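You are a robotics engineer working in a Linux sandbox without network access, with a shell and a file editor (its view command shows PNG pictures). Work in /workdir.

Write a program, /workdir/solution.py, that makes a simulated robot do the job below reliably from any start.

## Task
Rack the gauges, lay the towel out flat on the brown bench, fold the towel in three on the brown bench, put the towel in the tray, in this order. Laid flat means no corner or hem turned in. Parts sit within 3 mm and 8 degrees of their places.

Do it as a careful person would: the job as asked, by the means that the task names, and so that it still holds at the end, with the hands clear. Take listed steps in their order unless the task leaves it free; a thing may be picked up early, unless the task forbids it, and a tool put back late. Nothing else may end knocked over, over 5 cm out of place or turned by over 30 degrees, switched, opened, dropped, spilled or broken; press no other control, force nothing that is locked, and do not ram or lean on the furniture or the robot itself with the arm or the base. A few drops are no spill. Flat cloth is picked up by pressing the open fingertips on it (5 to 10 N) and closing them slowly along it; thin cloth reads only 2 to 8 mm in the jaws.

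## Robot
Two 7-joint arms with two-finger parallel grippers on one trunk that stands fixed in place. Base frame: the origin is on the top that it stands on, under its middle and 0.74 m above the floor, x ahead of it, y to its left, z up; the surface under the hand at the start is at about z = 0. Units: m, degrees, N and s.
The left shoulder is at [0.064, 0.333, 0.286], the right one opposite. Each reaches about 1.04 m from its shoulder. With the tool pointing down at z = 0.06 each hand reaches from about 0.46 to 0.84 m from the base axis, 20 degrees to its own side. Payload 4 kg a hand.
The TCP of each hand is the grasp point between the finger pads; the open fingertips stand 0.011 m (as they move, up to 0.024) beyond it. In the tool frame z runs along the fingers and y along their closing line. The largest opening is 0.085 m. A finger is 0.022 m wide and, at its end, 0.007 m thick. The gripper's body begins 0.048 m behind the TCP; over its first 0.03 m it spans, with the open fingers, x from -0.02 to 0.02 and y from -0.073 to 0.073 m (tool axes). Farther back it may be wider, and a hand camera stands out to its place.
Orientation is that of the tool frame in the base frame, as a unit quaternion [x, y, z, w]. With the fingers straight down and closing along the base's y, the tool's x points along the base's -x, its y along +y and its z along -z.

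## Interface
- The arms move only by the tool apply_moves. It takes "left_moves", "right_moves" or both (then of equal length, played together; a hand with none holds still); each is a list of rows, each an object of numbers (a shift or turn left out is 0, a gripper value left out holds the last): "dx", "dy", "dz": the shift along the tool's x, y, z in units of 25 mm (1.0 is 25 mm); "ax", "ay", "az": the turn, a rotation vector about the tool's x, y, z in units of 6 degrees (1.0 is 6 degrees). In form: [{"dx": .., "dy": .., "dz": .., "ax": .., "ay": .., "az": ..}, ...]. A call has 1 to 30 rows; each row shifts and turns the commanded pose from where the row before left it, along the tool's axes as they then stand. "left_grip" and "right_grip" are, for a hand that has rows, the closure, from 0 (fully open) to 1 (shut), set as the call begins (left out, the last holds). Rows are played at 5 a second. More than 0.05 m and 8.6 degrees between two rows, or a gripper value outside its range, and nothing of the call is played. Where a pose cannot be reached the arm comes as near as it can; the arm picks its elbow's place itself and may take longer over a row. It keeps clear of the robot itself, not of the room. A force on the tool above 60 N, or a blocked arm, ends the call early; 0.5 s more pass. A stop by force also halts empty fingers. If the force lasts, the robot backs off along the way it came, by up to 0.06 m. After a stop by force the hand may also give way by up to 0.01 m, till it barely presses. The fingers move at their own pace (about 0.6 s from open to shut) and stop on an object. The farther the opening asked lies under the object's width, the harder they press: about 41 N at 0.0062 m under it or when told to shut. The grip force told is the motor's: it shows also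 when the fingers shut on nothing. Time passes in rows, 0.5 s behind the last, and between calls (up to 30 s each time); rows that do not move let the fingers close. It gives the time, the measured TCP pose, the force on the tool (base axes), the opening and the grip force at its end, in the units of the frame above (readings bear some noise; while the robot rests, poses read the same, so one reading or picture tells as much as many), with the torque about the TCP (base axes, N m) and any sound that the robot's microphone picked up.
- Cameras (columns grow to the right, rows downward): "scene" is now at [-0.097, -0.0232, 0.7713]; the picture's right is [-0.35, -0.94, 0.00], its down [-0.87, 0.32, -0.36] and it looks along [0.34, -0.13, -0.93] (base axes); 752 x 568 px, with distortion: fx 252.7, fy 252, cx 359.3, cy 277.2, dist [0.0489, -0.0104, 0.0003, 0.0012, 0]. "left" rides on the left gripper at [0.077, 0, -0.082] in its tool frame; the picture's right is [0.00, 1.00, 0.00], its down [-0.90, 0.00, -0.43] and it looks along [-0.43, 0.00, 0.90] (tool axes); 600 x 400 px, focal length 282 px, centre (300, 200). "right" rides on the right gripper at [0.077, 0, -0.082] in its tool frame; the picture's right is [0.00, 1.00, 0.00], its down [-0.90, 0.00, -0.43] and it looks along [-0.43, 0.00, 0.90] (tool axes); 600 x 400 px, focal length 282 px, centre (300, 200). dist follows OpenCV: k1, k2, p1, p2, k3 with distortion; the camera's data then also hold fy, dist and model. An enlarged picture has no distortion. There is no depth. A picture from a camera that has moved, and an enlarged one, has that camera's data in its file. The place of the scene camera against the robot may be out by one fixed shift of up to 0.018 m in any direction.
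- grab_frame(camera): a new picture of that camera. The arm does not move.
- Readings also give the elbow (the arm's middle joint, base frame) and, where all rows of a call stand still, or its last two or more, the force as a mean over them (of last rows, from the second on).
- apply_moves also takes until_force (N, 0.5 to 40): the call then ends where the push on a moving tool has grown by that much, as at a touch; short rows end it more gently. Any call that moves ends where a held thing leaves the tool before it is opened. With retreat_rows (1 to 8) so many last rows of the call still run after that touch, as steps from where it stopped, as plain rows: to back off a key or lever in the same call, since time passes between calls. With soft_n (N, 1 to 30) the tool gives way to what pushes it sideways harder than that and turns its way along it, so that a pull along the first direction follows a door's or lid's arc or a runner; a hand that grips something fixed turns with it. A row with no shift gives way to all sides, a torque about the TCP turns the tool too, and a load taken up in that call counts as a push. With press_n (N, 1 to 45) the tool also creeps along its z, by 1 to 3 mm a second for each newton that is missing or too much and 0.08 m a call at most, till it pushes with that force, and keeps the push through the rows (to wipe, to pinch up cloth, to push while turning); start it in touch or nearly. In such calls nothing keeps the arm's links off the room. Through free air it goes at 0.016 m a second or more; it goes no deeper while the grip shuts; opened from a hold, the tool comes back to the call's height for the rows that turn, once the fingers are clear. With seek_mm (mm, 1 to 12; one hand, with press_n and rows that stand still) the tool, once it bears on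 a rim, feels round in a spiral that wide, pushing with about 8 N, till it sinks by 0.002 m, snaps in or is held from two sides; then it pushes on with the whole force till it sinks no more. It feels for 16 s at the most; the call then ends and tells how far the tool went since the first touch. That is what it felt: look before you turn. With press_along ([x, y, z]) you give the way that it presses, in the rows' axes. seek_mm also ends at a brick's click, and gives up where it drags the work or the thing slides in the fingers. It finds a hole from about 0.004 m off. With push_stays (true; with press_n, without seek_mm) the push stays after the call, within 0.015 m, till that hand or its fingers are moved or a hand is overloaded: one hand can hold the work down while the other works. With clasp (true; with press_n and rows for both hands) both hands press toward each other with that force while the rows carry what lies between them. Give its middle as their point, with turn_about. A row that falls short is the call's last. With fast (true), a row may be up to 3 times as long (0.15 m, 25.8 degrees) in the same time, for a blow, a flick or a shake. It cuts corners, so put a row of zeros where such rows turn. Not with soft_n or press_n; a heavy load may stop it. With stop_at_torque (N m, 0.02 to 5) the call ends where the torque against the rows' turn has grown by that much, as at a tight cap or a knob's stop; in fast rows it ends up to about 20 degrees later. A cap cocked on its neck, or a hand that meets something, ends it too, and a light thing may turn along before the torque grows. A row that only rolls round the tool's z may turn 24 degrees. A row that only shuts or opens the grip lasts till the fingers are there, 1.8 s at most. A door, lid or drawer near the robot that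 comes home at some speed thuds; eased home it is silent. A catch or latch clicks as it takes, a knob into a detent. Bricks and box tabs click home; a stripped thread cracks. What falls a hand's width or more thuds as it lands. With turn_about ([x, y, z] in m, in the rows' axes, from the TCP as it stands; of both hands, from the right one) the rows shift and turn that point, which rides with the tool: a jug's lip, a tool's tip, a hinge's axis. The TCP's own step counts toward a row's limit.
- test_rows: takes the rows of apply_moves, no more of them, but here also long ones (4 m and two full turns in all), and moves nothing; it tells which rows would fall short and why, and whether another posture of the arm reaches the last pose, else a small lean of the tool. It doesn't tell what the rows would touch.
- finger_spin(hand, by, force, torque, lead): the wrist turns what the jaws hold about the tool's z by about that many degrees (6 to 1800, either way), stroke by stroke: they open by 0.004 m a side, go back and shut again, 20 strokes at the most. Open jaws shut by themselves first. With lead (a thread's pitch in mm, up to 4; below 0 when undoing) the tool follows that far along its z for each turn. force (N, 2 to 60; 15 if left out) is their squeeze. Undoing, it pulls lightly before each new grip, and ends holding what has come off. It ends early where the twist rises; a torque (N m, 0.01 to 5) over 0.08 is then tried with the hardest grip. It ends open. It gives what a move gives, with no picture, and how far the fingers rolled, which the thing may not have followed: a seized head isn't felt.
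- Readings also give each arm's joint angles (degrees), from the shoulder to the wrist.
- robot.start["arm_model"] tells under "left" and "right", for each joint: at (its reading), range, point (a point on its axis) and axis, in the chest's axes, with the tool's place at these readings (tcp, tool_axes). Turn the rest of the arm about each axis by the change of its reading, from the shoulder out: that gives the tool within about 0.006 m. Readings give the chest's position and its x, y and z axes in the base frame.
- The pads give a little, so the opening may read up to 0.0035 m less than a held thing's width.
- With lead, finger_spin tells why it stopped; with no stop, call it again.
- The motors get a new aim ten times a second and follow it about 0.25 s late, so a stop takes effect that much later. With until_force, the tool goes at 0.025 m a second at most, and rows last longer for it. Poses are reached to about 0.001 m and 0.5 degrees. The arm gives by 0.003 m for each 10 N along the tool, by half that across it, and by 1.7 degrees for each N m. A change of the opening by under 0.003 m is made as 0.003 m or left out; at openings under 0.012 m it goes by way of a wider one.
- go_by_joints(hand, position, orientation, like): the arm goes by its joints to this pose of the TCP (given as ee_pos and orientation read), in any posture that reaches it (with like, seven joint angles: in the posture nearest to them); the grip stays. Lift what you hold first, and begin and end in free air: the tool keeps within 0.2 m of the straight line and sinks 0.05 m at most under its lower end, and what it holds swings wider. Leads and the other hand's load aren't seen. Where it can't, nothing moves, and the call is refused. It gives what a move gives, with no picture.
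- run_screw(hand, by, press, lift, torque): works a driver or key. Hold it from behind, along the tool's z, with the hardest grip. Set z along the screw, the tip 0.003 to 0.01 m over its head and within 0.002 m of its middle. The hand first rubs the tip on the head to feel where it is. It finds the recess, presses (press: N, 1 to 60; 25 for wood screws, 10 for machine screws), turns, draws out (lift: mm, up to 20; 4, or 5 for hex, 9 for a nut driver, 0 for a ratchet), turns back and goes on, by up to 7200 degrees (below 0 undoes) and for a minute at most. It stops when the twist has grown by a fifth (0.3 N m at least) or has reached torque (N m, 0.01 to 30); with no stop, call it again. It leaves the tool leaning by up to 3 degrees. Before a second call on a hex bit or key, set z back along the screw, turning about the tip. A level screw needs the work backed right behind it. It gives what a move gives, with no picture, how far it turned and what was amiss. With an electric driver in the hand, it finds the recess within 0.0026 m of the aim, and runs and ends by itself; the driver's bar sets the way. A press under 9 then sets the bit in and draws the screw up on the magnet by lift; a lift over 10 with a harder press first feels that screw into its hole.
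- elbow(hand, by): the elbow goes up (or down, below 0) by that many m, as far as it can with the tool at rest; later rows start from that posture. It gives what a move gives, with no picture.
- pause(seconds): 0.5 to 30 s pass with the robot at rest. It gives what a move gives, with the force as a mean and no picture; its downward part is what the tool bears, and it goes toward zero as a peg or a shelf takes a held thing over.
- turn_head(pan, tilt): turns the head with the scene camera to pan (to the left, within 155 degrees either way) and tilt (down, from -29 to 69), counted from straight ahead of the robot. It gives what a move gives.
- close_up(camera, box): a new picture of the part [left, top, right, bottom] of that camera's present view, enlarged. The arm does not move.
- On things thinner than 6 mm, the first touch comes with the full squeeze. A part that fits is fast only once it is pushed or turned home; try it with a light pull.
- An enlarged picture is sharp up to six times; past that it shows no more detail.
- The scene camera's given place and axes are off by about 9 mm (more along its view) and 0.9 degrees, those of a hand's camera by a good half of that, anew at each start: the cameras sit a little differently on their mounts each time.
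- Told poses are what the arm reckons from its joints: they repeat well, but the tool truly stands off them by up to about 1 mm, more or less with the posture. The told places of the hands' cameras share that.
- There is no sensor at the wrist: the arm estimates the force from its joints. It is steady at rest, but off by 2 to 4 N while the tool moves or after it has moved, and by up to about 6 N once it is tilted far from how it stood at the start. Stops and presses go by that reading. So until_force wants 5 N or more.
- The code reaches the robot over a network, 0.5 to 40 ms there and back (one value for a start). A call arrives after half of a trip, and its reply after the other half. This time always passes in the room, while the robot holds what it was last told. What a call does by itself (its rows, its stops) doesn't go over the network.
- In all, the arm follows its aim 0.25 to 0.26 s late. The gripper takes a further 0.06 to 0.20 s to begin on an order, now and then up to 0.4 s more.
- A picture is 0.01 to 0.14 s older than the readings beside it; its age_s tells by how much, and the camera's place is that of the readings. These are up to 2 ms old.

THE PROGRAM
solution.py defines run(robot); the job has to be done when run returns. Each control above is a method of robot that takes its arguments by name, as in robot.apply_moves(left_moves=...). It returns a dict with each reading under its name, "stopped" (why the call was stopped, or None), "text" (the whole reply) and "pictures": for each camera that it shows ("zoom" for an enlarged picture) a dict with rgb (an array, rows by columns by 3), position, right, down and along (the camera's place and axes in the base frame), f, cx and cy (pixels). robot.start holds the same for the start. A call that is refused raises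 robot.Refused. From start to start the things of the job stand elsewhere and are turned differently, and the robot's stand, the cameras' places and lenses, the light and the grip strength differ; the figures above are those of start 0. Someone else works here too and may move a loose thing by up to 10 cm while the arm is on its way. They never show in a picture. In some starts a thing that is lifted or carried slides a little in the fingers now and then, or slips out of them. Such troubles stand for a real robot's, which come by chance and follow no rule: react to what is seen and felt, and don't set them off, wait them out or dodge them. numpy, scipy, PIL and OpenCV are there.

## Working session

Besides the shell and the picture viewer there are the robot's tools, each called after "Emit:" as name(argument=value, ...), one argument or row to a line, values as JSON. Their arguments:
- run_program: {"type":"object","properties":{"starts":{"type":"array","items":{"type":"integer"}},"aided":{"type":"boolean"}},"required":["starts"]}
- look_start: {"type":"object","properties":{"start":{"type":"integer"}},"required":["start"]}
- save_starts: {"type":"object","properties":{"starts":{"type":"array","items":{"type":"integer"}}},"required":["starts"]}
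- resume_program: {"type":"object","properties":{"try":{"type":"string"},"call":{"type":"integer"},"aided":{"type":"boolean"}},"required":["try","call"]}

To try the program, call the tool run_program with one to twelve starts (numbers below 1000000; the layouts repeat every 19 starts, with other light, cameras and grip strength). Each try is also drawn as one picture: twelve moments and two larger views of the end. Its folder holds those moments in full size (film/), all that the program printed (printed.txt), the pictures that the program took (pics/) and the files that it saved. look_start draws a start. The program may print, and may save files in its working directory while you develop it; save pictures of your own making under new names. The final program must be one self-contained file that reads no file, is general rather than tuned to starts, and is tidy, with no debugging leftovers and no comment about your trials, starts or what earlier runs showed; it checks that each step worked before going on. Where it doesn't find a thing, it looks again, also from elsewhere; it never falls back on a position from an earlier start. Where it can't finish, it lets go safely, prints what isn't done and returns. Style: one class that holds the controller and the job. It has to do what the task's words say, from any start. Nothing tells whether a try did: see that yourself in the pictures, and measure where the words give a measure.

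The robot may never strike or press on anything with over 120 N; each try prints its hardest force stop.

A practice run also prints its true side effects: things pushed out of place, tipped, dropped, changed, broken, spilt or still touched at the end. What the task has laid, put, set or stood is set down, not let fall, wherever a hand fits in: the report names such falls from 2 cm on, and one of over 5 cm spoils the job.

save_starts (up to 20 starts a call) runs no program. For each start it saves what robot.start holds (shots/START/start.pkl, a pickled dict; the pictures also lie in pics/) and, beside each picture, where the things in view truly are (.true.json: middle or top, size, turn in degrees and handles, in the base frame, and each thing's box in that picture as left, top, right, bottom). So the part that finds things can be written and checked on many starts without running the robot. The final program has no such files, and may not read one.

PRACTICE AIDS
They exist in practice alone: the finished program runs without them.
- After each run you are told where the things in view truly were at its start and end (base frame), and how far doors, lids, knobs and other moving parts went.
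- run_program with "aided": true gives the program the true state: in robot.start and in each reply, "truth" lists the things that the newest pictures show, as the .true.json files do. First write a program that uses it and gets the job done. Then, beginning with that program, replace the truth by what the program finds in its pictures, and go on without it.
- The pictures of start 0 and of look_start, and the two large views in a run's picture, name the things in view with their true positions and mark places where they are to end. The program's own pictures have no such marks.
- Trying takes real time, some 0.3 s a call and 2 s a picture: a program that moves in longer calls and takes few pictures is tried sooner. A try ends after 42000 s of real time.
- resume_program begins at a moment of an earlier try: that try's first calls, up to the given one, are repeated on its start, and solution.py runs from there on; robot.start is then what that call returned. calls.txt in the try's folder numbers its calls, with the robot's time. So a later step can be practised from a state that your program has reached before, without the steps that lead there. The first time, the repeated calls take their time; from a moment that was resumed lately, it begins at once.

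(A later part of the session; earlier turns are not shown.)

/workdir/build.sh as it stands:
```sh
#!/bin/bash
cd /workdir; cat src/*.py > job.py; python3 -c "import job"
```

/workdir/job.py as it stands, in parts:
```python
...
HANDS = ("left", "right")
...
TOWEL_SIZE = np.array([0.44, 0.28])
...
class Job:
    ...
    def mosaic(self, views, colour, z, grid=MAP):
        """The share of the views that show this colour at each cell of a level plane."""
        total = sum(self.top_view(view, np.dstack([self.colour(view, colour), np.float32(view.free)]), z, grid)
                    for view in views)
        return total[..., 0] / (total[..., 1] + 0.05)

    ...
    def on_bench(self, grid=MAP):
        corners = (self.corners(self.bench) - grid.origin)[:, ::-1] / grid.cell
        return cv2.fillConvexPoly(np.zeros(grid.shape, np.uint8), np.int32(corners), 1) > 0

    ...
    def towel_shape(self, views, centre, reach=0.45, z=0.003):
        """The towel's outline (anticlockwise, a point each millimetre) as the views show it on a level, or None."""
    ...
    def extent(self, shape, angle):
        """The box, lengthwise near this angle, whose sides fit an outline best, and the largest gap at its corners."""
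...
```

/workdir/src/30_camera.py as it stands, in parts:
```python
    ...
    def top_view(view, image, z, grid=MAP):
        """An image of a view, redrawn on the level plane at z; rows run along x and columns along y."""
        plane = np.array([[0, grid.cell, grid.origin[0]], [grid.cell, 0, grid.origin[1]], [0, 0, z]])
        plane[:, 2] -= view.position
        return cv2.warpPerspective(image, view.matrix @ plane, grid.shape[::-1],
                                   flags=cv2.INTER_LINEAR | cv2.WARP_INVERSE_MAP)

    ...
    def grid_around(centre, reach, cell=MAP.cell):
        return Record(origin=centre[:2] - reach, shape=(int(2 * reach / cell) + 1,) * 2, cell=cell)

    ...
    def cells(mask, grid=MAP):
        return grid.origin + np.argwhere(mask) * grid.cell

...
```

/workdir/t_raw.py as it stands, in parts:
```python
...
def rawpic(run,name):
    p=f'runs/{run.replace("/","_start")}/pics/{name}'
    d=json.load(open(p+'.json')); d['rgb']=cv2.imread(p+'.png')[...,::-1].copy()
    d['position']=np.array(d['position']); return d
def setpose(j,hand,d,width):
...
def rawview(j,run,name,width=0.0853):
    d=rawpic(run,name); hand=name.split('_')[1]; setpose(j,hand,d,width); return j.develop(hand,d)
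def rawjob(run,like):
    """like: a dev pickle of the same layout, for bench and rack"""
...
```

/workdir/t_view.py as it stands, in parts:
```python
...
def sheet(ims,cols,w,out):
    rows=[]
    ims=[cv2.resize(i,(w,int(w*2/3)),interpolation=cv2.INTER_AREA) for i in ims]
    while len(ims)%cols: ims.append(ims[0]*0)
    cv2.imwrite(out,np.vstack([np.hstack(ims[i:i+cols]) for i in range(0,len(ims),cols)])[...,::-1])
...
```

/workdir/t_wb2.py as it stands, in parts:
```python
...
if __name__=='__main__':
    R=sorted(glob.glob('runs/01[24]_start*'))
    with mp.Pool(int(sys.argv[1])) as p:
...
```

```bash
cd /workdir; ./build.sh; python3 make.py; timeout 500 python3 t_mock.py 012/94 | tail -15; cp final.py solution.py; cp -r src src_017
```

```text
2060 lines; over 120/125/130: [0, 0, 0]
('pinched', [(0.005, 30), (0.005, 30)])
('carried', [0.005, 0.005])
('racked?', 'red', array([-0.,  0.,  0.]), np.float64(-0.0))
('racked?', 'blue', array([ 0., -0.,  0.]), np.float64(-0.0))
('racked?', 'green', array([-0., -0.,  0.]), np.float64(-0.0))
('racked?', 'orange', array([ 0.0032, -0.0021,  0.    ]), np.float64(0.46))
('racked?', 'black', array([ 0.0019, -0.0018,  0.    ]), np.float64(0.52))
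('racked?', 'white', array([ 0.0029, -0.0028,  0.    ]), np.float64(0.4))
('gauges done',)
('slide', 'left', array([[-0.025,  0.09 ],
       [-0.09 ,  0.18 ]]), np.float64(0.0), array([0.2475, 0.4921, 0.0416]))
('tray', array([0., 0., 0.]), 0.5, np.float64(0.57))
('rim', 0.005, array([-0.5, -0.2, -1.4]))
('slid', 0.005, array([-0.5, -0.2, -1.4]))
Done.
```

Emit:
run_program(
  starts=[212,213,214,215,216,217,218,219,220,221,222,223],
)

```text
start 212: the program ran to its end; ended at 662 s after 301 calls; force stops 0; side effects: none; picture: runs/017_start212/film.png
truly, at the start (base frame, m): red plug gauge middle [0.315, -0.075, 0.03], turned -103.0 degrees; green plug gauge middle [0.367, 0.001, 0.03], turned 33.0 degrees; blue plug gauge middle [0.247, 0.044, 0.03], turned 140.0 degrees; white plug gauge middle [0.307, 0.065, 0.03], turned -152.0 degrees; orange plug gauge middle [0.388, -0.117, 0.03], turned 157.0 degrees; black plug gauge middle [0.4, -0.369, 0.03], turned -117.0 degrees; towel middle [0.286, 0.169, 0.02], its own corners [[0.308, 0.087, 0.009], [0.26, 0.127, 0.003], [0.209, 0.314, 0.003], [0.434, 0.261, 0.004]], 36% lying open; brown bench top [0.145, 0.18, 0.0], turned 90.0 degrees; blue tray middle [0.168, 0.566, 0.018], turned 80.0 degrees
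truly, at the end (base frame, m): red plug gauge middle [0.235, -0.304, 0.036], turned -103.0 degrees; green plug gauge middle [0.235, -0.26, 0.036], turned -27.0 degrees; blue plug gauge middle [0.236, -0.216, 0.036], turned 169.0 degrees; white plug gauge middle [0.236, -0.171, 0.036], turned 171.0 degrees; orange plug gauge middle [0.236, -0.124, 0.036], turned 134.0 degrees; black plug gauge middle [0.234, -0.073, 0.036], turned -122.0 degrees; towel middle [0.157, 0.566, 0.015], its own corners [[0.285, 0.588, 0.028], [0.023, 0.642, 0.016], [0.019, 0.518, 0.022], [0.285, 0.48, 0.012]], 32% lying open; brown bench top [0.145, 0.18, 0.0], turned 90.0 degrees; tray top [0.172, 0.569, 0.004], turned 81.0 degrees; blue tray middle [0.172, 0.569, 0.018], turned 81.0 degrees
Done.

start 213: the program ran to its end; ended at 608 s after 292 calls; force stops 0; side effects: none; picture: runs/017_start213/film.png
truly, at the start (base frame, m): red plug gauge middle [0.165, -0.365, 0.03], turned -111.0 degrees; green plug gauge middle [0.375, -0.267, 0.03], turned -114.0 degrees; blue plug gauge middle [0.363, -0.104, 0.03], turned 67.0 degrees; white plug gauge middle [0.33, -0.297, 0.03], turned 87.0 degrees; orange plug gauge middle [0.431, -0.286, 0.03], turned -158.0 degrees; black plug gauge middle [0.372, -0.013, 0.03], turned -163.0 degrees; towel middle [0.243, 0.138, 0.023], its own corners [[0.219, 0.039, 0.008], [0.18, 0.145, 0.004], [0.176, 0.156, 0.033], [0.419, 0.21, 0.003]], 29% lying open; brown bench top [0.145, 0.13, 0.0], turned 90.0 degrees; tray top [0.269, 0.564, 0.004], turned 103.0 degrees
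truly, at the end (base frame, m): red plug gauge middle [0.235, -0.353, 0.036], turned -81.0 degrees; green plug gauge middle [0.234, -0.31, 0.036], turned -114.0 degrees; blue plug gauge middle [0.235, -0.265, 0.036], turned 90.0 degrees; white plug gauge middle [0.235, -0.221, 0.036], turned 95.0 degrees; orange plug gauge middle [0.235, -0.174, 0.036], turned -166.0 degrees; black plug gauge middle [0.235, -0.123, 0.036], turned 174.0 degrees; towel middle [0.273, 0.56, 0.016], its own corners [[0.391, 0.645, 0.016], [0.125, 0.576, 0.016], [0.158, 0.469, 0.026], [0.415, 0.526, 0.04]], 32% lying open; brown bench top [0.145, 0.13, 0.0], turned 90.0 degrees; tray top [0.269, 0.567, 0.004], turned 104.0 degrees; blue tray middle [0.269, 0.567, 0.018], turned 104.0 degrees
Done.

start 214: the program ran to its end; ended at 634 s after 293 calls; force stops 0; side effects: none; picture: runs/017_start214/film.png
truly, at the start (base frame, m): red plug gauge middle [0.339, -0.075, 0.03], turned -78.0 degrees; green plug gauge middle [0.286, -0.317, 0.03], turned -69.0 degrees; blue plug gauge middle [0.288, -0.036, 0.03], turned 52.0 degrees; white plug gauge middle [0.346, -0.027, 0.03], turned -160.0 degrees; orange plug gauge middle [0.433, -0.265, 0.03], turned -81.0 degrees; black plug gauge middle [0.374, -0.198, 0.03], turned -27.0 degrees; towel middle [0.282, 0.107, 0.022], its own corners [[0.322, 0.021, 0.003], [0.255, 0.09, 0.003], [0.264, 0.104, 0.065], [0.405, 0.258, 0.005]], 31% lying open; brown bench top [0.145, 0.13, 0.0], turned 90.0 degrees; blue tray middle [0.162, 0.563, 0.018], turned 103.0 degrees
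truly, at the end (base frame, m): red plug gauge middle [0.235, -0.354, 0.036], turned -108.0 degrees; green plug gauge middle [0.235, -0.31, 0.036], turned -39.0 degrees; blue plug gauge middle [0.234, -0.266, 0.036], turned -1.0 degrees; white plug gauge middle [0.234, -0.221, 0.036], turned 155.0 degrees; orange plug gauge middle [0.236, -0.174, 0.036], turned -36.0 degrees; black plug gauge middle [0.235, -0.123, 0.036], turned -51.0 degrees; towel middle [0.168, 0.572, 0.013], its own corners [[0.289, 0.648, 0.014], [0.025, 0.573, 0.013], [0.046, 0.474, 0.02], [0.312, 0.521, 0.028]], 38% lying open; brown bench top [0.145, 0.13, 0.0], turned 90.0 degrees; tray top [0.164, 0.569, 0.004], turned 103.0 degrees; blue tray middle [0.164, 0.569, 0.018], turned 103.0 degrees
Done.

start 215: the program ran to its end; ended at 625 s after 316 calls; force stops 0; side effects: none; picture: runs/017_start215/film.png
truly, at the start (base frame, m): red plug gauge middle [0.412, -0.355, 0.03], turned -138.0 degrees; green plug gauge middle [0.47, -0.438, 0.03], turned 152.0 degrees; blue plug gauge middle [0.374, -0.414, 0.03], turned -121.0 degrees; white plug gauge middle [0.314, -0.38, 0.03], turned 136.0 degrees; orange plug gauge middle [0.395, -0.69, 0.03], turned -115.0 degrees; black plug gauge middle [0.349, -0.508, 0.03], turned 91.0 degrees; towel middle [0.275, -0.1, 0.021], its own corners [[0.28, -0.195, 0.003], [0.222, -0.099, 0.003], [0.221, -0.089, 0.058], [0.447, -0.033, 0.003]], 29% lying open; brown bench top [0.145, -0.17, 0.0], turned 90.0 degrees; tray top [0.284, 0.092, 0.004], turned 87.0 degrees; blue tray middle [0.284, 0.092, 0.018], turned 87.0 degrees
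truly, at the end (base frame, m): red plug gauge middle [0.235, -0.653, 0.036], turned 162.0 degrees; green plug gauge middle [0.235, -0.609, 0.036], turned 92.0 degrees; blue plug gauge middle [0.235, -0.566, 0.036], turned 179.0 degrees; white plug gauge middle [0.235, -0.521, 0.036], turned 136.0 degrees; orange plug gauge middle [0.234, -0.474, 0.036], turned -38.0 degrees; black plug gauge middle [0.235, -0.424, 0.036], turned 54.0 degrees; towel middle [0.284, 0.083, 0.015], its own corners [[0.429, 0.128, 0.017], [0.154, 0.148, 0.013], [0.141, 0.037, 0.025], [0.412, 0.016, 0.045]], 34% lying open; brown bench top [0.145, -0.17, 0.0], turned 90.0 degrees; tray top [0.284, 0.091, 0.004], turned 86.0 degrees; blue tray middle [0.284, 0.091, 0.018], turned 86.0 degrees
Done.

start 216: the program ran to its end; ended at 676 s after 305 calls; force stops 0; side effects: none; picture: runs/017_start216/film.png
truly, at the start (base frame, m): red plug gauge middle [0.322, -0.44, 0.03], turned -61.0 degrees; green plug gauge middle [0.322, -0.376, 0.03], turned -121.0 degrees; blue plug gauge middle [0.334, -0.627, 0.03], turned 147.0 degrees; white plug gauge middle [0.41, -0.337, 0.03], turned -157.0 degrees; orange plug gauge middle [0.372, -0.573, 0.03], turned -94.0 degrees; black plug gauge middle [0.323, -0.318, 0.03], turned 48.0 degrees; towel middle [0.218, -0.158, 0.023], its own corners [[0.213, -0.253, 0.003], [0.165, -0.151, 0.003], [0.15, -0.147, 0.045], [0.406, -0.094, 0.003]], 29% lying open; brown bench top [0.145, -0.17, 0.0], turned 90.0 degrees; tray top [0.297, 0.148, 0.004], turned 92.0 degrees; blue tray middle [0.297, 0.148, 0.018], turned 92.0 degrees
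truly, at the end (base frame, m): red plug gauge middle [0.235, -0.654, 0.036], turned -121.0 degrees; green plug gauge middle [0.235, -0.61, 0.036], turned -114.0 degrees; blue plug gauge middle [0.235, -0.566, 0.036], turned 117.0 degrees; white plug gauge middle [0.234, -0.521, 0.036], turned -150.0 degrees; orange plug gauge middle [0.234, -0.474, 0.036], turned -132.0 degrees; black plug gauge middle [0.234, -0.423, 0.036], turned 42.0 degrees; towel middle [0.291, 0.143, 0.014], its own corners [[0.429, 0.203, 0.016], [0.156, 0.193, 0.014], [0.163, 0.067, 0.028], [0.435, 0.084, 0.035]], 34% lying open; brown bench top [0.145, -0.17, 0.0], turned 90.0 degrees; tray top [0.297, 0.149, 0.004], turned 91.0 degrees; blue tray middle [0.297, 0.149, 0.018], turned 91.0 degrees
Done.

start 217: the program ran to its end; ended at 798 s after 402 calls; force stops 0; side effects: none; picture: runs/017_start217/film.png
truly, at the start (base frame, m): red plug gauge middle [0.403, -0.178, 0.03], turned 3.0 degrees; green plug gauge middle [0.356, -0.292, 0.03], turned 8.0 degrees; blue plug gauge middle [0.39, -0.472, 0.03], turned -125.0 degrees; white plug gauge middle [0.402, -0.051, 0.03], turned 84.0 degrees; orange plug gauge middle [0.283, -0.468, 0.03], turned -164.0 degrees; black plug gauge middle [0.309, -0.059, 0.03], turned -178.0 degrees; towel middle [0.225, 0.085, 0.018], its own corners [[0.244, -0.017, 0.003], [0.181, 0.073, 0.003], [0.19, 0.072, 0.052], [0.369, 0.205, 0.005]], 33% lying open; brown bench top [0.145, 0.13, 0.0], turned 90.0 degrees; tray top [0.297, 0.519, 0.004], turned 104.0 degrees; blue tray middle [0.297, 0.519, 0.018], turned 104.0 degrees
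truly, at the end (base frame, m): red plug gauge middle [0.235, -0.352, 0.036], turned 19.0 degrees; green plug gauge middle [0.235, -0.31, 0.036], turned -7.0 degrees; blue plug gauge middle [0.235, -0.267, 0.036], turned -125.0 degrees; white plug gauge middle [0.235, -0.222, 0.036], turned 38.0 degrees; orange plug gauge middle [0.236, -0.174, 0.036], turned -173.0 degrees; black plug gauge middle [0.235, -0.123, 0.036], turned 150.0 degrees; towel middle [0.302, 0.512, 0.016], its own corners [[0.447, 0.492, 0.035], [0.186, 0.417, 0.026], [0.159, 0.53, 0.013], [0.418, 0.6, 0.02]], 33% lying open; brown bench top [0.145, 0.13, 0.0], turned 90.0 degrees; tray top [0.298, 0.521, 0.004], turned 104.0 degrees; blue tray middle [0.298, 0.521, 0.018], turned 104.0 degrees
Done.

start 218: the program ran to its end; ended at 656 s after 306 calls; force stops 0; side effects: none; picture: runs/017_start218/film.png
truly, at the start (base frame, m): red plug gauge middle [0.228, -0.331, 0.03], turned 75.0 degrees; green plug gauge middle [0.36, -0.725, 0.03], turned -27.0 degrees; blue plug gauge middle [0.367, -0.241, 0.03], turned -100.0 degrees; white plug gauge middle [0.404, -0.614, 0.03], turned -99.0 degrees; orange plug gauge middle [0.353, -0.319, 0.03], turned 153.0 degrees; black plug gauge middle [0.362, -0.528, 0.03], turned -139.0 degrees; towel middle [0.314, -0.196, 0.019], its own corners [[0.337, -0.302, 0.006], [0.267, -0.216, 0.003], [0.281, -0.205, 0.04], [0.464, -0.085, 0.003]], 31% lying open; brown bench top [0.145, -0.17, 0.0], turned 90.0 degrees; tray top [0.279, 0.11, 0.004], turned 89.0 degrees; blue tray middle [0.279, 0.11, 0.018], turned 89.0 degrees
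truly, at the end (base frame, m): red plug gauge middle [0.235, -0.652, 0.036], turned 23.0 degrees; green plug gauge middle [0.235, -0.609, 0.036], turned 3.0 degrees; blue plug gauge middle [0.234, -0.565, 0.036], turned 126.0 degrees; white plug gauge middle [0.234, -0.521, 0.036], turned -152.0 degrees; orange plug gauge middle [0.235, -0.474, 0.036], turned 145.0 degrees; black plug gauge middle [0.234, -0.423, 0.036], turned -173.0 degrees; towel middle [0.282, 0.103, 0.016], its own corners [[0.147, 0.163, 0.017], [0.421, 0.156, 0.018], [0.42, 0.045, 0.028], [0.148, 0.045, 0.042]], 33% lying open; brown bench top [0.145, -0.17, 0.0], turned 90.0 degrees; tray top [0.279, 0.112, 0.004], turned 89.0 degrees; blue tray middle [0.279, 0.112, 0.018], turned 89.0 degrees
Done.

start 219: the program ran to its end; ended at 700 s after 318 calls; force stops 0; side effects: none; picture: runs/017_start219/film.png
truly, at the start (base frame, m): red plug gauge middle [0.184, -0.146, 0.03], turned -12.0 degrees; green plug gauge middle [0.285, -0.311, 0.03], turned 142.0 degrees; blue plug gauge middle [0.327, -0.215, 0.03], turned 98.0 degrees; white plug gauge middle [0.192, -0.402, 0.03], turned -92.0 degrees; orange plug gauge middle [0.182, -0.291, 0.03], turned 2.0 degrees; black plug gauge middle [0.266, -0.191, 0.03], turned 58.0 degrees; towel middle [0.307, 0.045, 0.02], its own corners [[0.261, -0.048, 0.003], [0.269, 0.055, 0.003], [0.264, 0.055, 0.056], [0.499, 0.032, 0.005]], 31% lying open; brown bench top [0.265, 0.131, 0.0], turned 45.0 degrees; tray top [0.56, 0.242, 0.004], turned 48.0 degrees; blue tray middle [0.56, 0.242, 0.018], turned 48.0 degrees
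truly, at the end (base frame, m): red plug gauge middle [-0.013, -0.273, 0.036], turned 123.0 degrees; green plug gauge middle [0.018, -0.244, 0.036], turned -180.0 degrees; blue plug gauge middle [0.048, -0.213, 0.036], turned 113.0 degrees; white plug gauge middle [0.081, -0.181, 0.036], turned -70.0 degrees; orange plug gauge middle [0.113, -0.147, 0.036], turned -28.0 degrees; black plug gauge middle [0.149, -0.111, 0.036], turned 58.0 degrees; towel middle [0.567, 0.248, 0.013], its own corners [[0.507, 0.379, 0.014], [0.699, 0.189, 0.019], [0.616, 0.099, 0.019], [0.412, 0.264, 0.016]], 38% lying open; brown bench top [0.265, 0.131, 0.0], turned 45.0 degrees; tray top [0.56, 0.242, 0.004], turned 48.0 degrees; blue tray middle [0.56, 0.242, 0.018], turned 48.0 degrees
Done.

start 220: the program ran to its end; ended at 739 s after 357 calls; force stops 0; side effects: none; picture: runs/017_start220/film.png
truly, at the start (base frame, m): red plug gauge middle [0.35, -0.354, 0.03], turned 178.0 degrees; green plug gauge middle [0.325, -0.487, 0.03], turned -65.0 degrees; blue plug gauge middle [0.423, 0.07, 0.03], turned 118.0 degrees; white plug gauge middle [0.406, -0.121, 0.03], turned -45.0 degrees; orange plug gauge middle [0.338, -0.07, 0.03], turned 29.0 degrees; black plug gauge middle [0.34, -0.233, 0.03], turned -149.0 degrees; towel middle [0.289, 0.17, 0.021], its own corners [[0.349, 0.084, 0.003], [0.253, 0.148, 0.003], [0.259, 0.143, 0.067], [0.407, 0.325, 0.003]], 31% lying open; brown bench top [0.145, 0.13, 0.0], turned 90.0 degrees
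truly, at the end (base frame, m): red plug gauge middle [0.235, -0.353, 0.036], turned 96.0 degrees; green plug gauge middle [0.235, -0.31, 0.036], turned -57.0 degrees; blue plug gauge middle [0.235, -0.265, 0.036], turned 58.0 degrees; white plug gauge middle [0.235, -0.221, 0.036], turned -75.0 degrees; orange plug gauge middle [0.235, -0.174, 0.036], turned -2.0 degrees; black plug gauge middle [0.235, -0.122, 0.036], turned -142.0 degrees; towel middle [0.193, 0.543, 0.016], its own corners [[0.056, 0.598, 0.017], [0.328, 0.597, 0.021], [0.33, 0.475, 0.032], [0.063, 0.478, 0.033]], 32% lying open; brown bench top [0.145, 0.13, 0.0], turned 90.0 degrees; tray top [0.192, 0.545, 0.004], turned 89.0 degrees; blue tray middle [0.192, 0.545, 0.018], turned 89.0 degrees
Done.

start 221: the program ran to its end; ended at 587 s after 283 calls; force stops 0; side effects: none; picture: runs/017_start221/film.png
truly, at the start (base frame, m): red plug gauge middle [0.351, -0.2, 0.03], turned 118.0 degrees; green plug gauge middle [0.361, 0.019, 0.03], turned 85.0 degrees; blue plug gauge middle [0.423, -0.241, 0.03], turned -61.0 degrees; white plug gauge middle [0.346, -0.063, 0.03], turned -7.0 degrees; orange plug gauge middle [0.381, -0.451, 0.03], turned 80.0 degrees; black plug gauge middle [0.37, -0.378, 0.03], turned 136.0 degrees; towel middle [0.275, 0.097, 0.023], its own corners [[0.32, 0.01, 0.003], [0.248, 0.082, 0.003], [0.237, 0.066, 0.073], [0.382, 0.249, 0.005]], 28% lying open; brown bench top [0.145, 0.13, 0.0], turned 90.0 degrees
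truly, at the end (base frame, m): red plug gauge middle [0.234, -0.353, 0.036], turned 152.0 degrees; green plug gauge middle [0.235, -0.311, 0.036], turned 80.0 degrees; blue plug gauge middle [0.236, -0.266, 0.036], turned -53.0 degrees; white plug gauge middle [0.235, -0.222, 0.036], turned -6.0 degrees; orange plug gauge middle [0.235, -0.174, 0.036], turned 95.0 degrees; black plug gauge middle [0.235, -0.124, 0.036], turned 166.0 degrees; towel middle [0.192, 0.535, 0.018], its own corners [[0.323, 0.596, 0.018], [0.051, 0.578, 0.015], [0.061, 0.463, 0.021], [0.328, 0.482, 0.036]], 31% lying open; brown bench top [0.145, 0.13, 0.0], turned 90.0 degrees; tray top [0.194, 0.55, 0.004], turned 92.0 degrees; blue tray middle [0.194, 0.55, 0.018], turned 92.0 degrees
Done.

start 222: the program ran to its end; ended at 542 s after 275 calls; force stops 0; side effects: none; picture: runs/017_start222/film.png
truly, at the start (base frame, m): red plug gauge middle [0.297, -0.39, 0.03], turned -58.0 degrees; green plug gauge middle [0.38, -0.317, 0.03], turned -123.0 degrees; blue plug gauge middle [0.373, -0.255, 0.03], turned 157.0 degrees; white plug gauge middle [0.43, 0.028, 0.03], turned 31.0 degrees; orange plug gauge middle [0.408, -0.116, 0.03], turned 66.0 degrees; black plug gauge middle [0.335, -0.18, 0.03], turned -91.0 degrees; towel middle [0.286, 0.184, 0.023], its own corners [[0.283, 0.087, 0.003], [0.222, 0.184, 0.004], [0.219, 0.19, 0.04], [0.456, 0.273, 0.003]], 28% lying open; brown bench top [0.145, 0.13, 0.0], turned 90.0 degrees
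truly, at the end (base frame, m): red plug gauge middle [0.236, -0.353, 0.036], turned -81.0 degrees; green plug gauge middle [0.234, -0.31, 0.036], turned -145.0 degrees; blue plug gauge middle [0.236, -0.266, 0.036], turned 150.0 degrees; white plug gauge middle [0.235, -0.221, 0.036], turned 1.0 degrees; orange plug gauge middle [0.236, -0.174, 0.036], turned 83.0 degrees; black plug gauge middle [0.236, -0.124, 0.036], turned -98.0 degrees; towel middle [0.188, 0.579, 0.014], its own corners [[0.327, 0.639, 0.015], [0.053, 0.62, 0.016], [0.06, 0.505, 0.038], [0.322, 0.513, 0.04]], 35% lying open; brown bench top [0.145, 0.13, 0.0], turned 90.0 degrees; tray top [0.184, 0.581, 0.004], turned 96.0 degrees; blue tray middle [0.184, 0.581, 0.018], turned 96.0 degrees
Done.

start 223: the program ran to its end; ended at 647 s after 298 calls; force stops 0; side effects: none; picture: runs/017_start223/film.png
truly, at the start (base frame, m): red plug gauge middle [0.362, -0.254, 0.03], turned 53.0 degrees; green plug gauge middle [0.428, -0.171, 0.03], turned -101.0 degrees; blue plug gauge middle [0.472, -0.119, 0.03], turned -62.0 degrees; white plug gauge middle [0.484, 0.045, 0.03], turned 163.0 degrees; orange plug gauge middle [0.389, -0.108, 0.03], turned -79.0 degrees; black plug gauge middle [0.429, -0.355, 0.03], turned -29.0 degrees; towel middle [0.223, 0.183, 0.02], its own corners [[0.279, 0.108, 0.003], [0.191, 0.164, 0.003], [0.142, 0.165, 0.027], [0.321, 0.347, 0.005]], 30% lying open; brown bench top [0.145, 0.13, 0.0], turned 90.0 degrees
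truly, at the end (base frame, m): red plug gauge middle [0.235, -0.353, 0.036], turned 91.0 degrees; green plug gauge middle [0.235, -0.311, 0.036], turned -101.0 degrees; blue plug gauge middle [0.235, -0.267, 0.036], turned -61.0 degrees; white plug gauge middle [0.235, -0.222, 0.036], turned 163.0 degrees; orange plug gauge middle [0.236, -0.174, 0.036], turned -86.0 degrees; black plug gauge middle [0.236, -0.124, 0.036], turned -9.0 degrees; towel middle [0.219, 0.556, 0.015], its own corners [[0.069, 0.586, 0.012], [0.342, 0.623, 0.016], [0.359, 0.504, 0.038], [0.09, 0.494, 0.045]], 33% lying open; brown bench top [0.145, 0.13, 0.0], turned 90.0 degrees; tray top [0.218, 0.559, 0.004], turned 95.0 degrees; blue tray middle [0.218, 0.559, 0.018], turned 95.0 degrees
Done.
```

```bash
cd /workdir; python3 t_un.py 330 4 017/212 017/213 017/214 017/215 017/216 017/217; cp v/sheet.png v/s017a.png; python3 t_un.py 330 4 017/218 017/219 017/220 017/221 017/222 017/223; cp v/sheet.png v/s017b.png; grep -il "fall\|drop\|slip" runs/017_*/printed.txt runs/017_*/calls.txt
```

```text
(no output)
```

View /workdir/v/s017a.png

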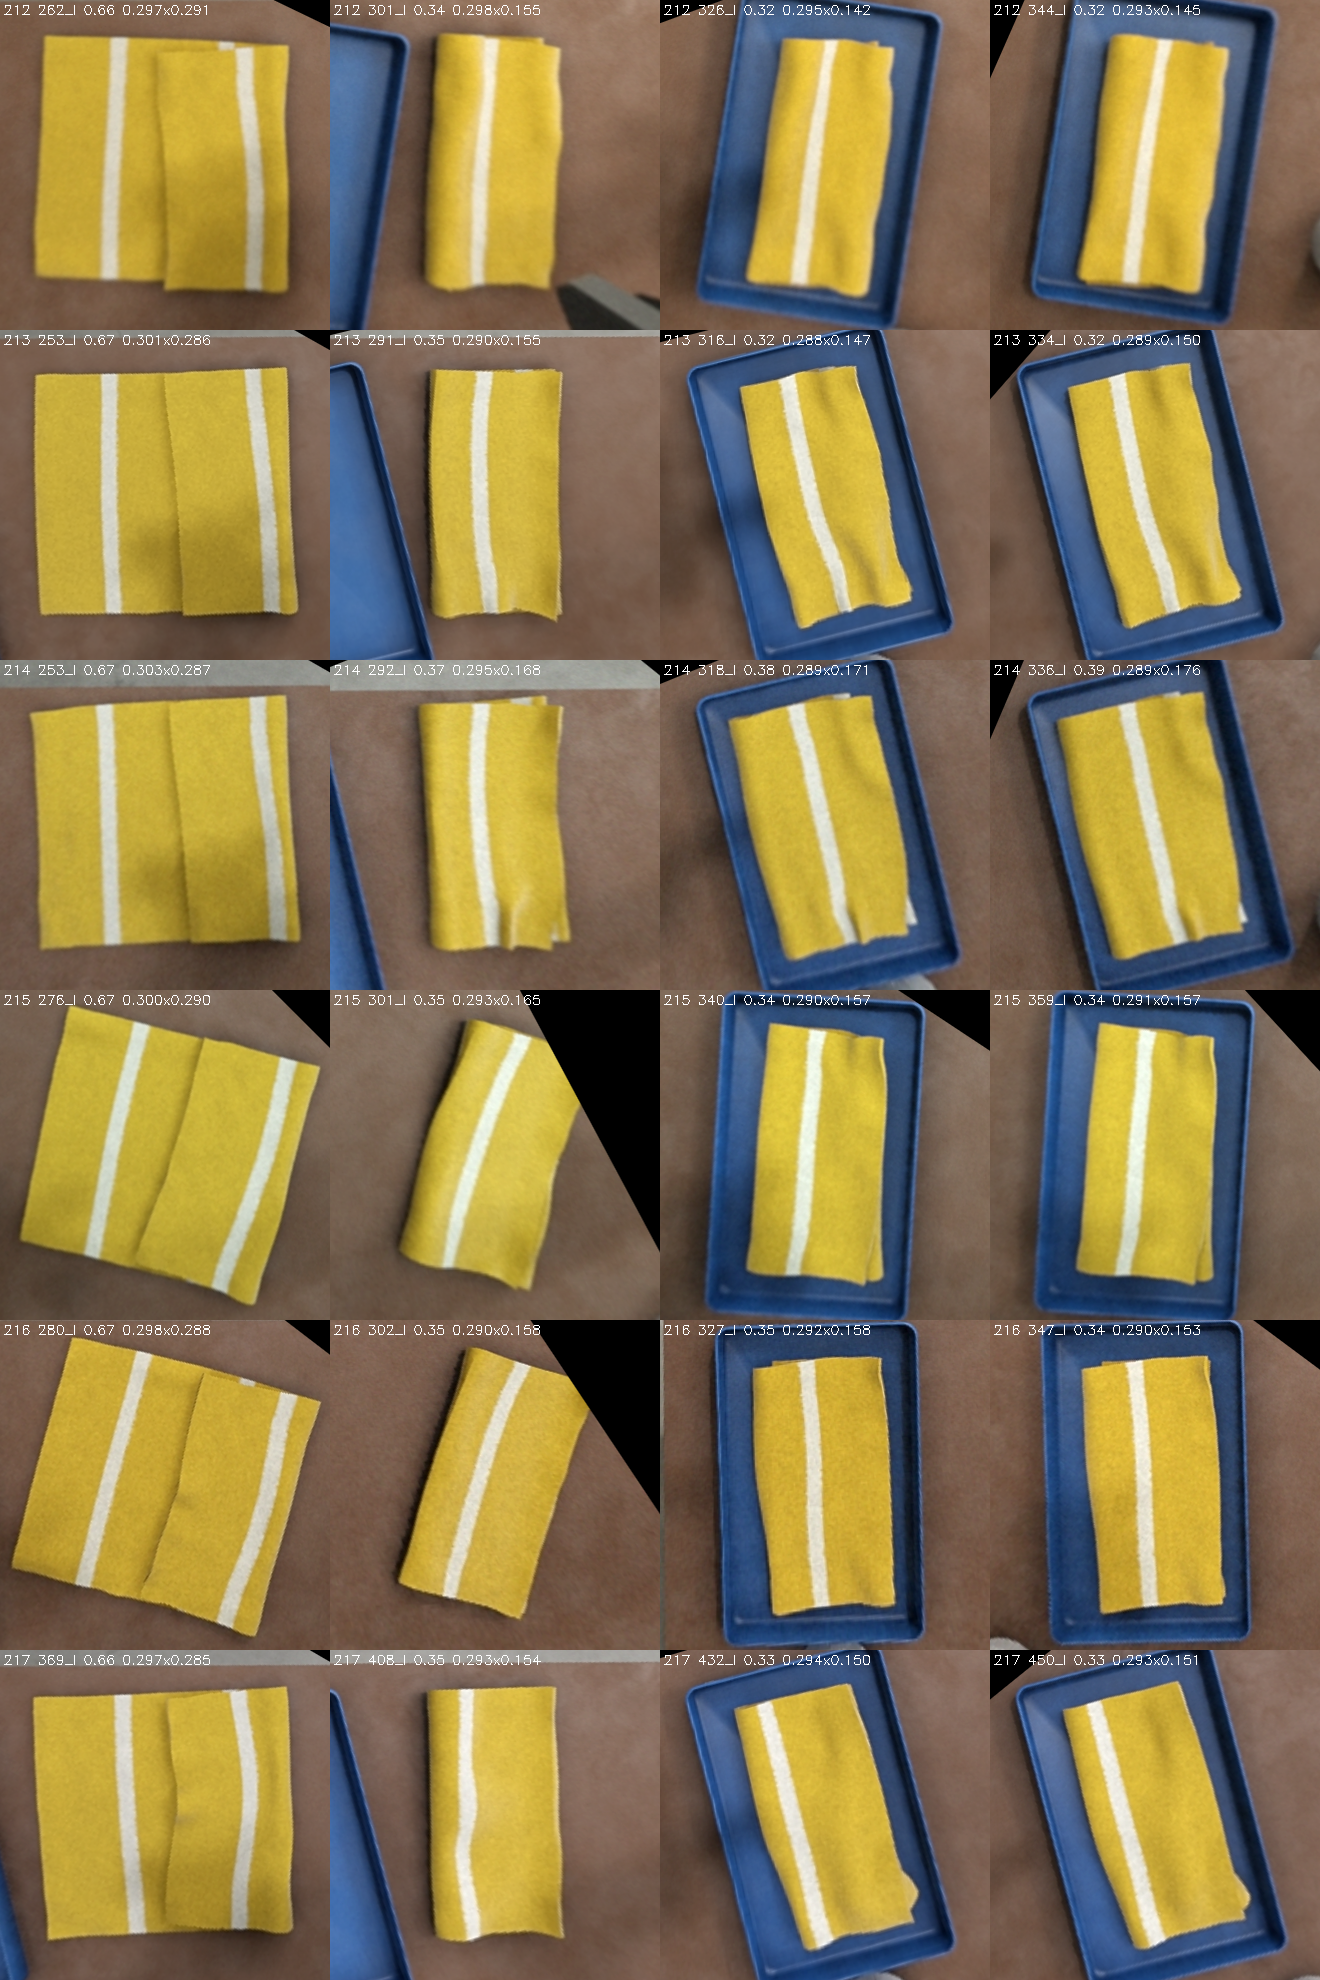

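View /workdir/v/s017b.png

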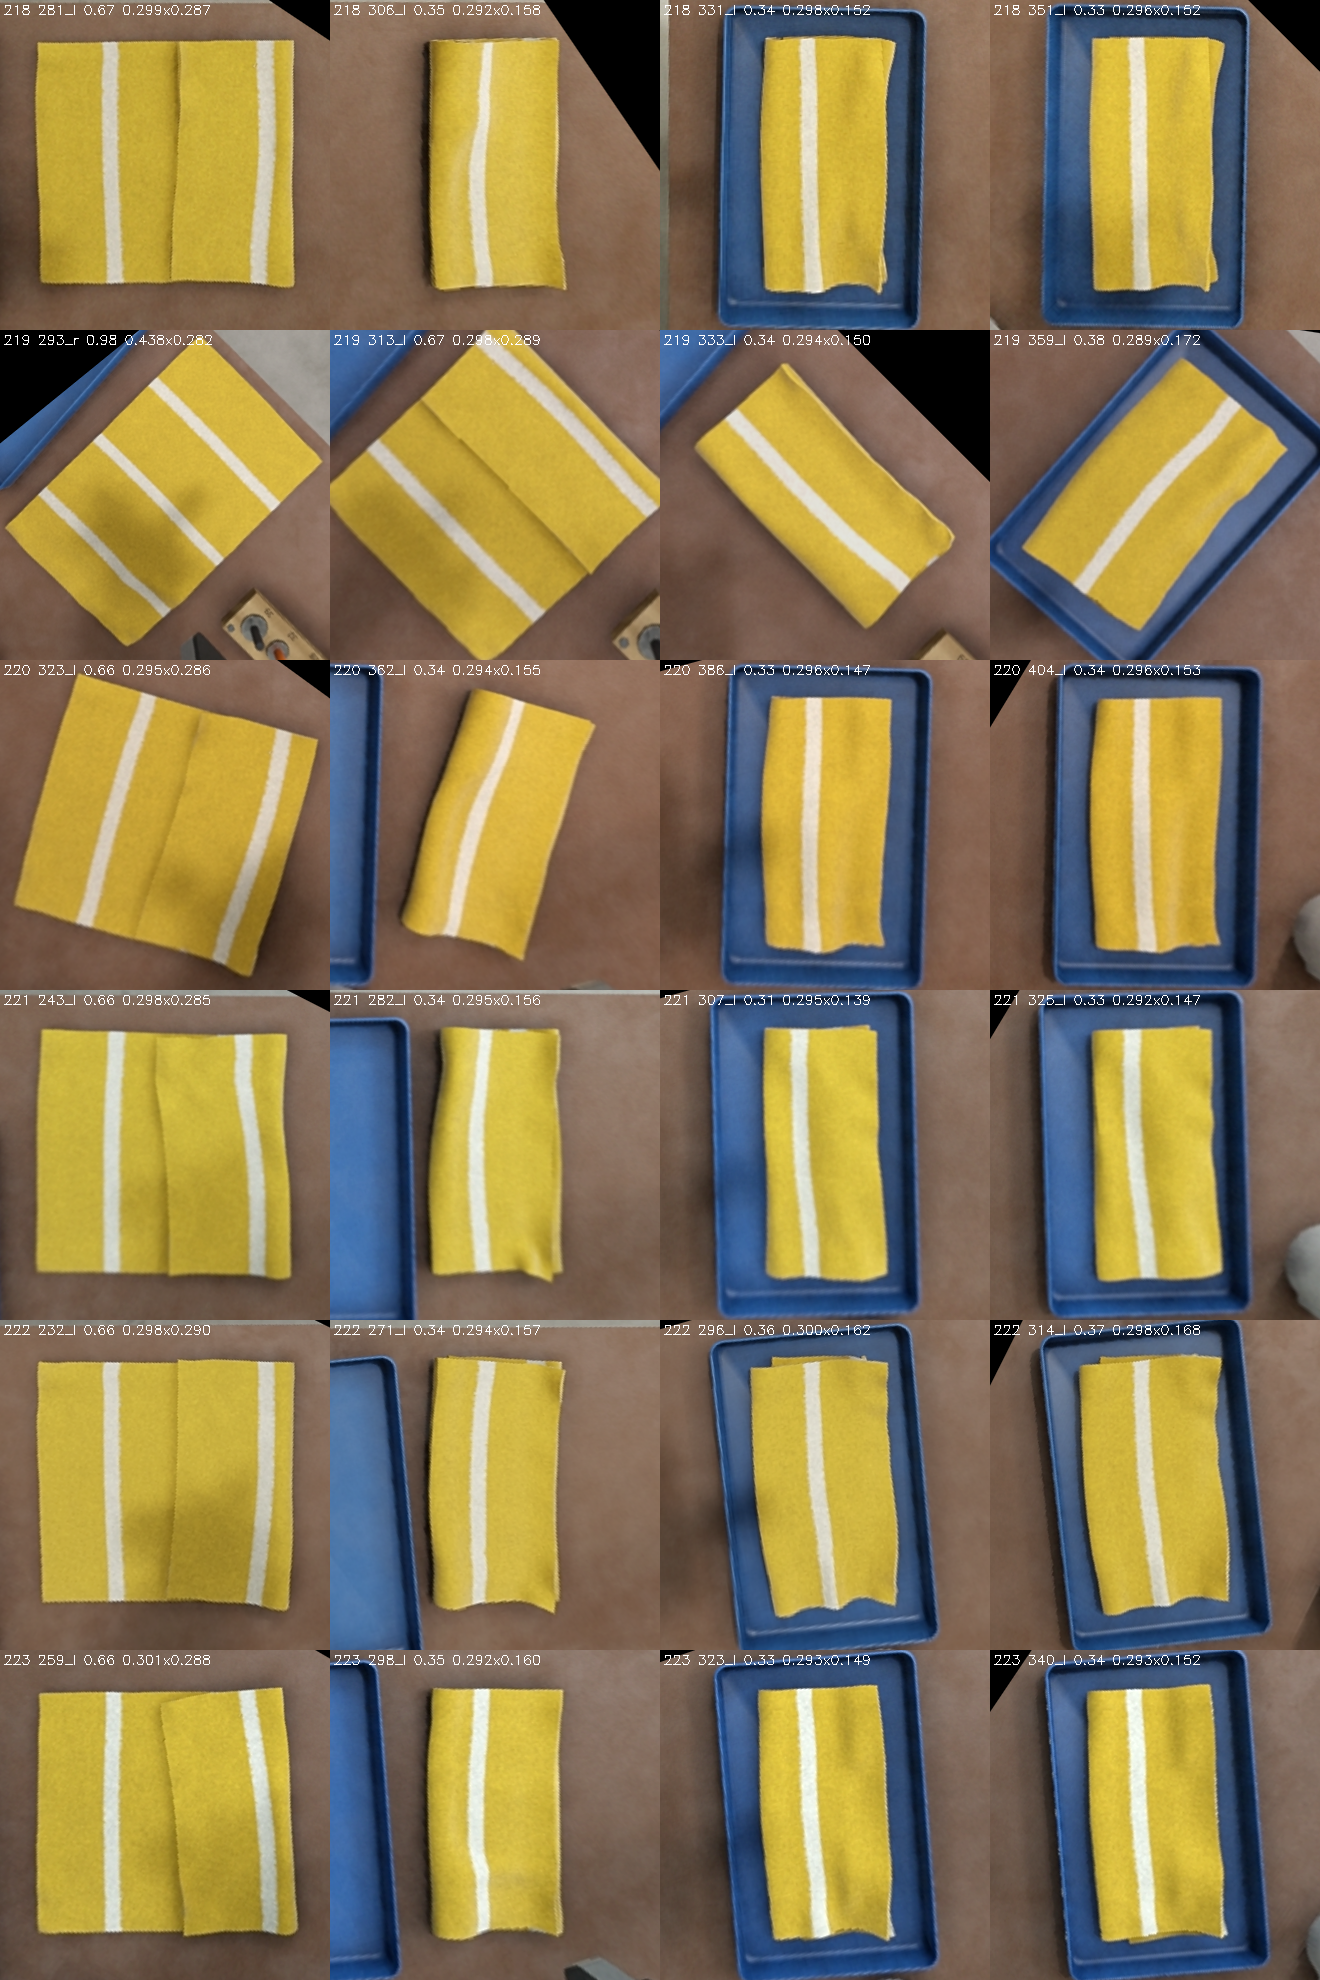

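```bash
cd /workdir; cat > t_flat.py <<'E'
# last high picture with the towel unfolded, for unaided runs
from t_raw import *
size=440; ims=[]
like={int(r.split('start')[1])%19:r for r in sorted(glob.glob('runs/01[24]_start*')) if r[-2:]!='95'}
for run in sys.argv[1:]:
    lay=int(run.split('/')[1])%19
    j,names=rawjob(run,sorted(glob.glob(like.get(lay,like[6])+'/v*.pkl'))[-1])
    high=[n for n in names if n[4:] in HANDS and abs(rawpic(run,n)['position'][2]-0.5)<0.03]
    for n in high[::-1]:
        v=rawview(j,run,n); y=(j.mosaic([v],'yellow',0.003)>0.5)&j.on_bench()
        if y.sum()<21000: continue
        sh=j.towel_shape([v],j.cells(y).mean(0))
        if not sh or sh.area<0.1 or (~sh.seen).sum()>150: continue
        R=0.28; g=j.grid_around(sh.box.centre,R,2*R/size); im=np.ascontiguousarray(j.top_view(v,v.rgb,0.003,g)[:size,:size][::-1,::-1,::-1])
        im=np.uint8(np.clip(im*(200/np.percentile(im,90)),0,255)); im=cv2.resize(im,(size,size)); b=j.extent(sh,sh.box.angle)
        cv2.putText(im,f'{run[4:]} {n[:5]} {sh.area/TOWEL_SIZE.prod():.2f} {b.size[0]:.3f}x{b.size[1]:.3f} gap{1000*b.gap:.0f}',(3,16),0,.55,(255,255,255),1); ims.append(im); break
ims+=[0*ims[0]]*(-len(ims)%4)
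cv2.imwrite('v/sheet.png',np.vstack([np.hstack(ims[i:i+4]) for i in range(0,len(ims),4)]))
E
python3 t_flat.py $(for s in $(seq 212 223); do echo 017/$s; done)
```

```text
(no output)
```

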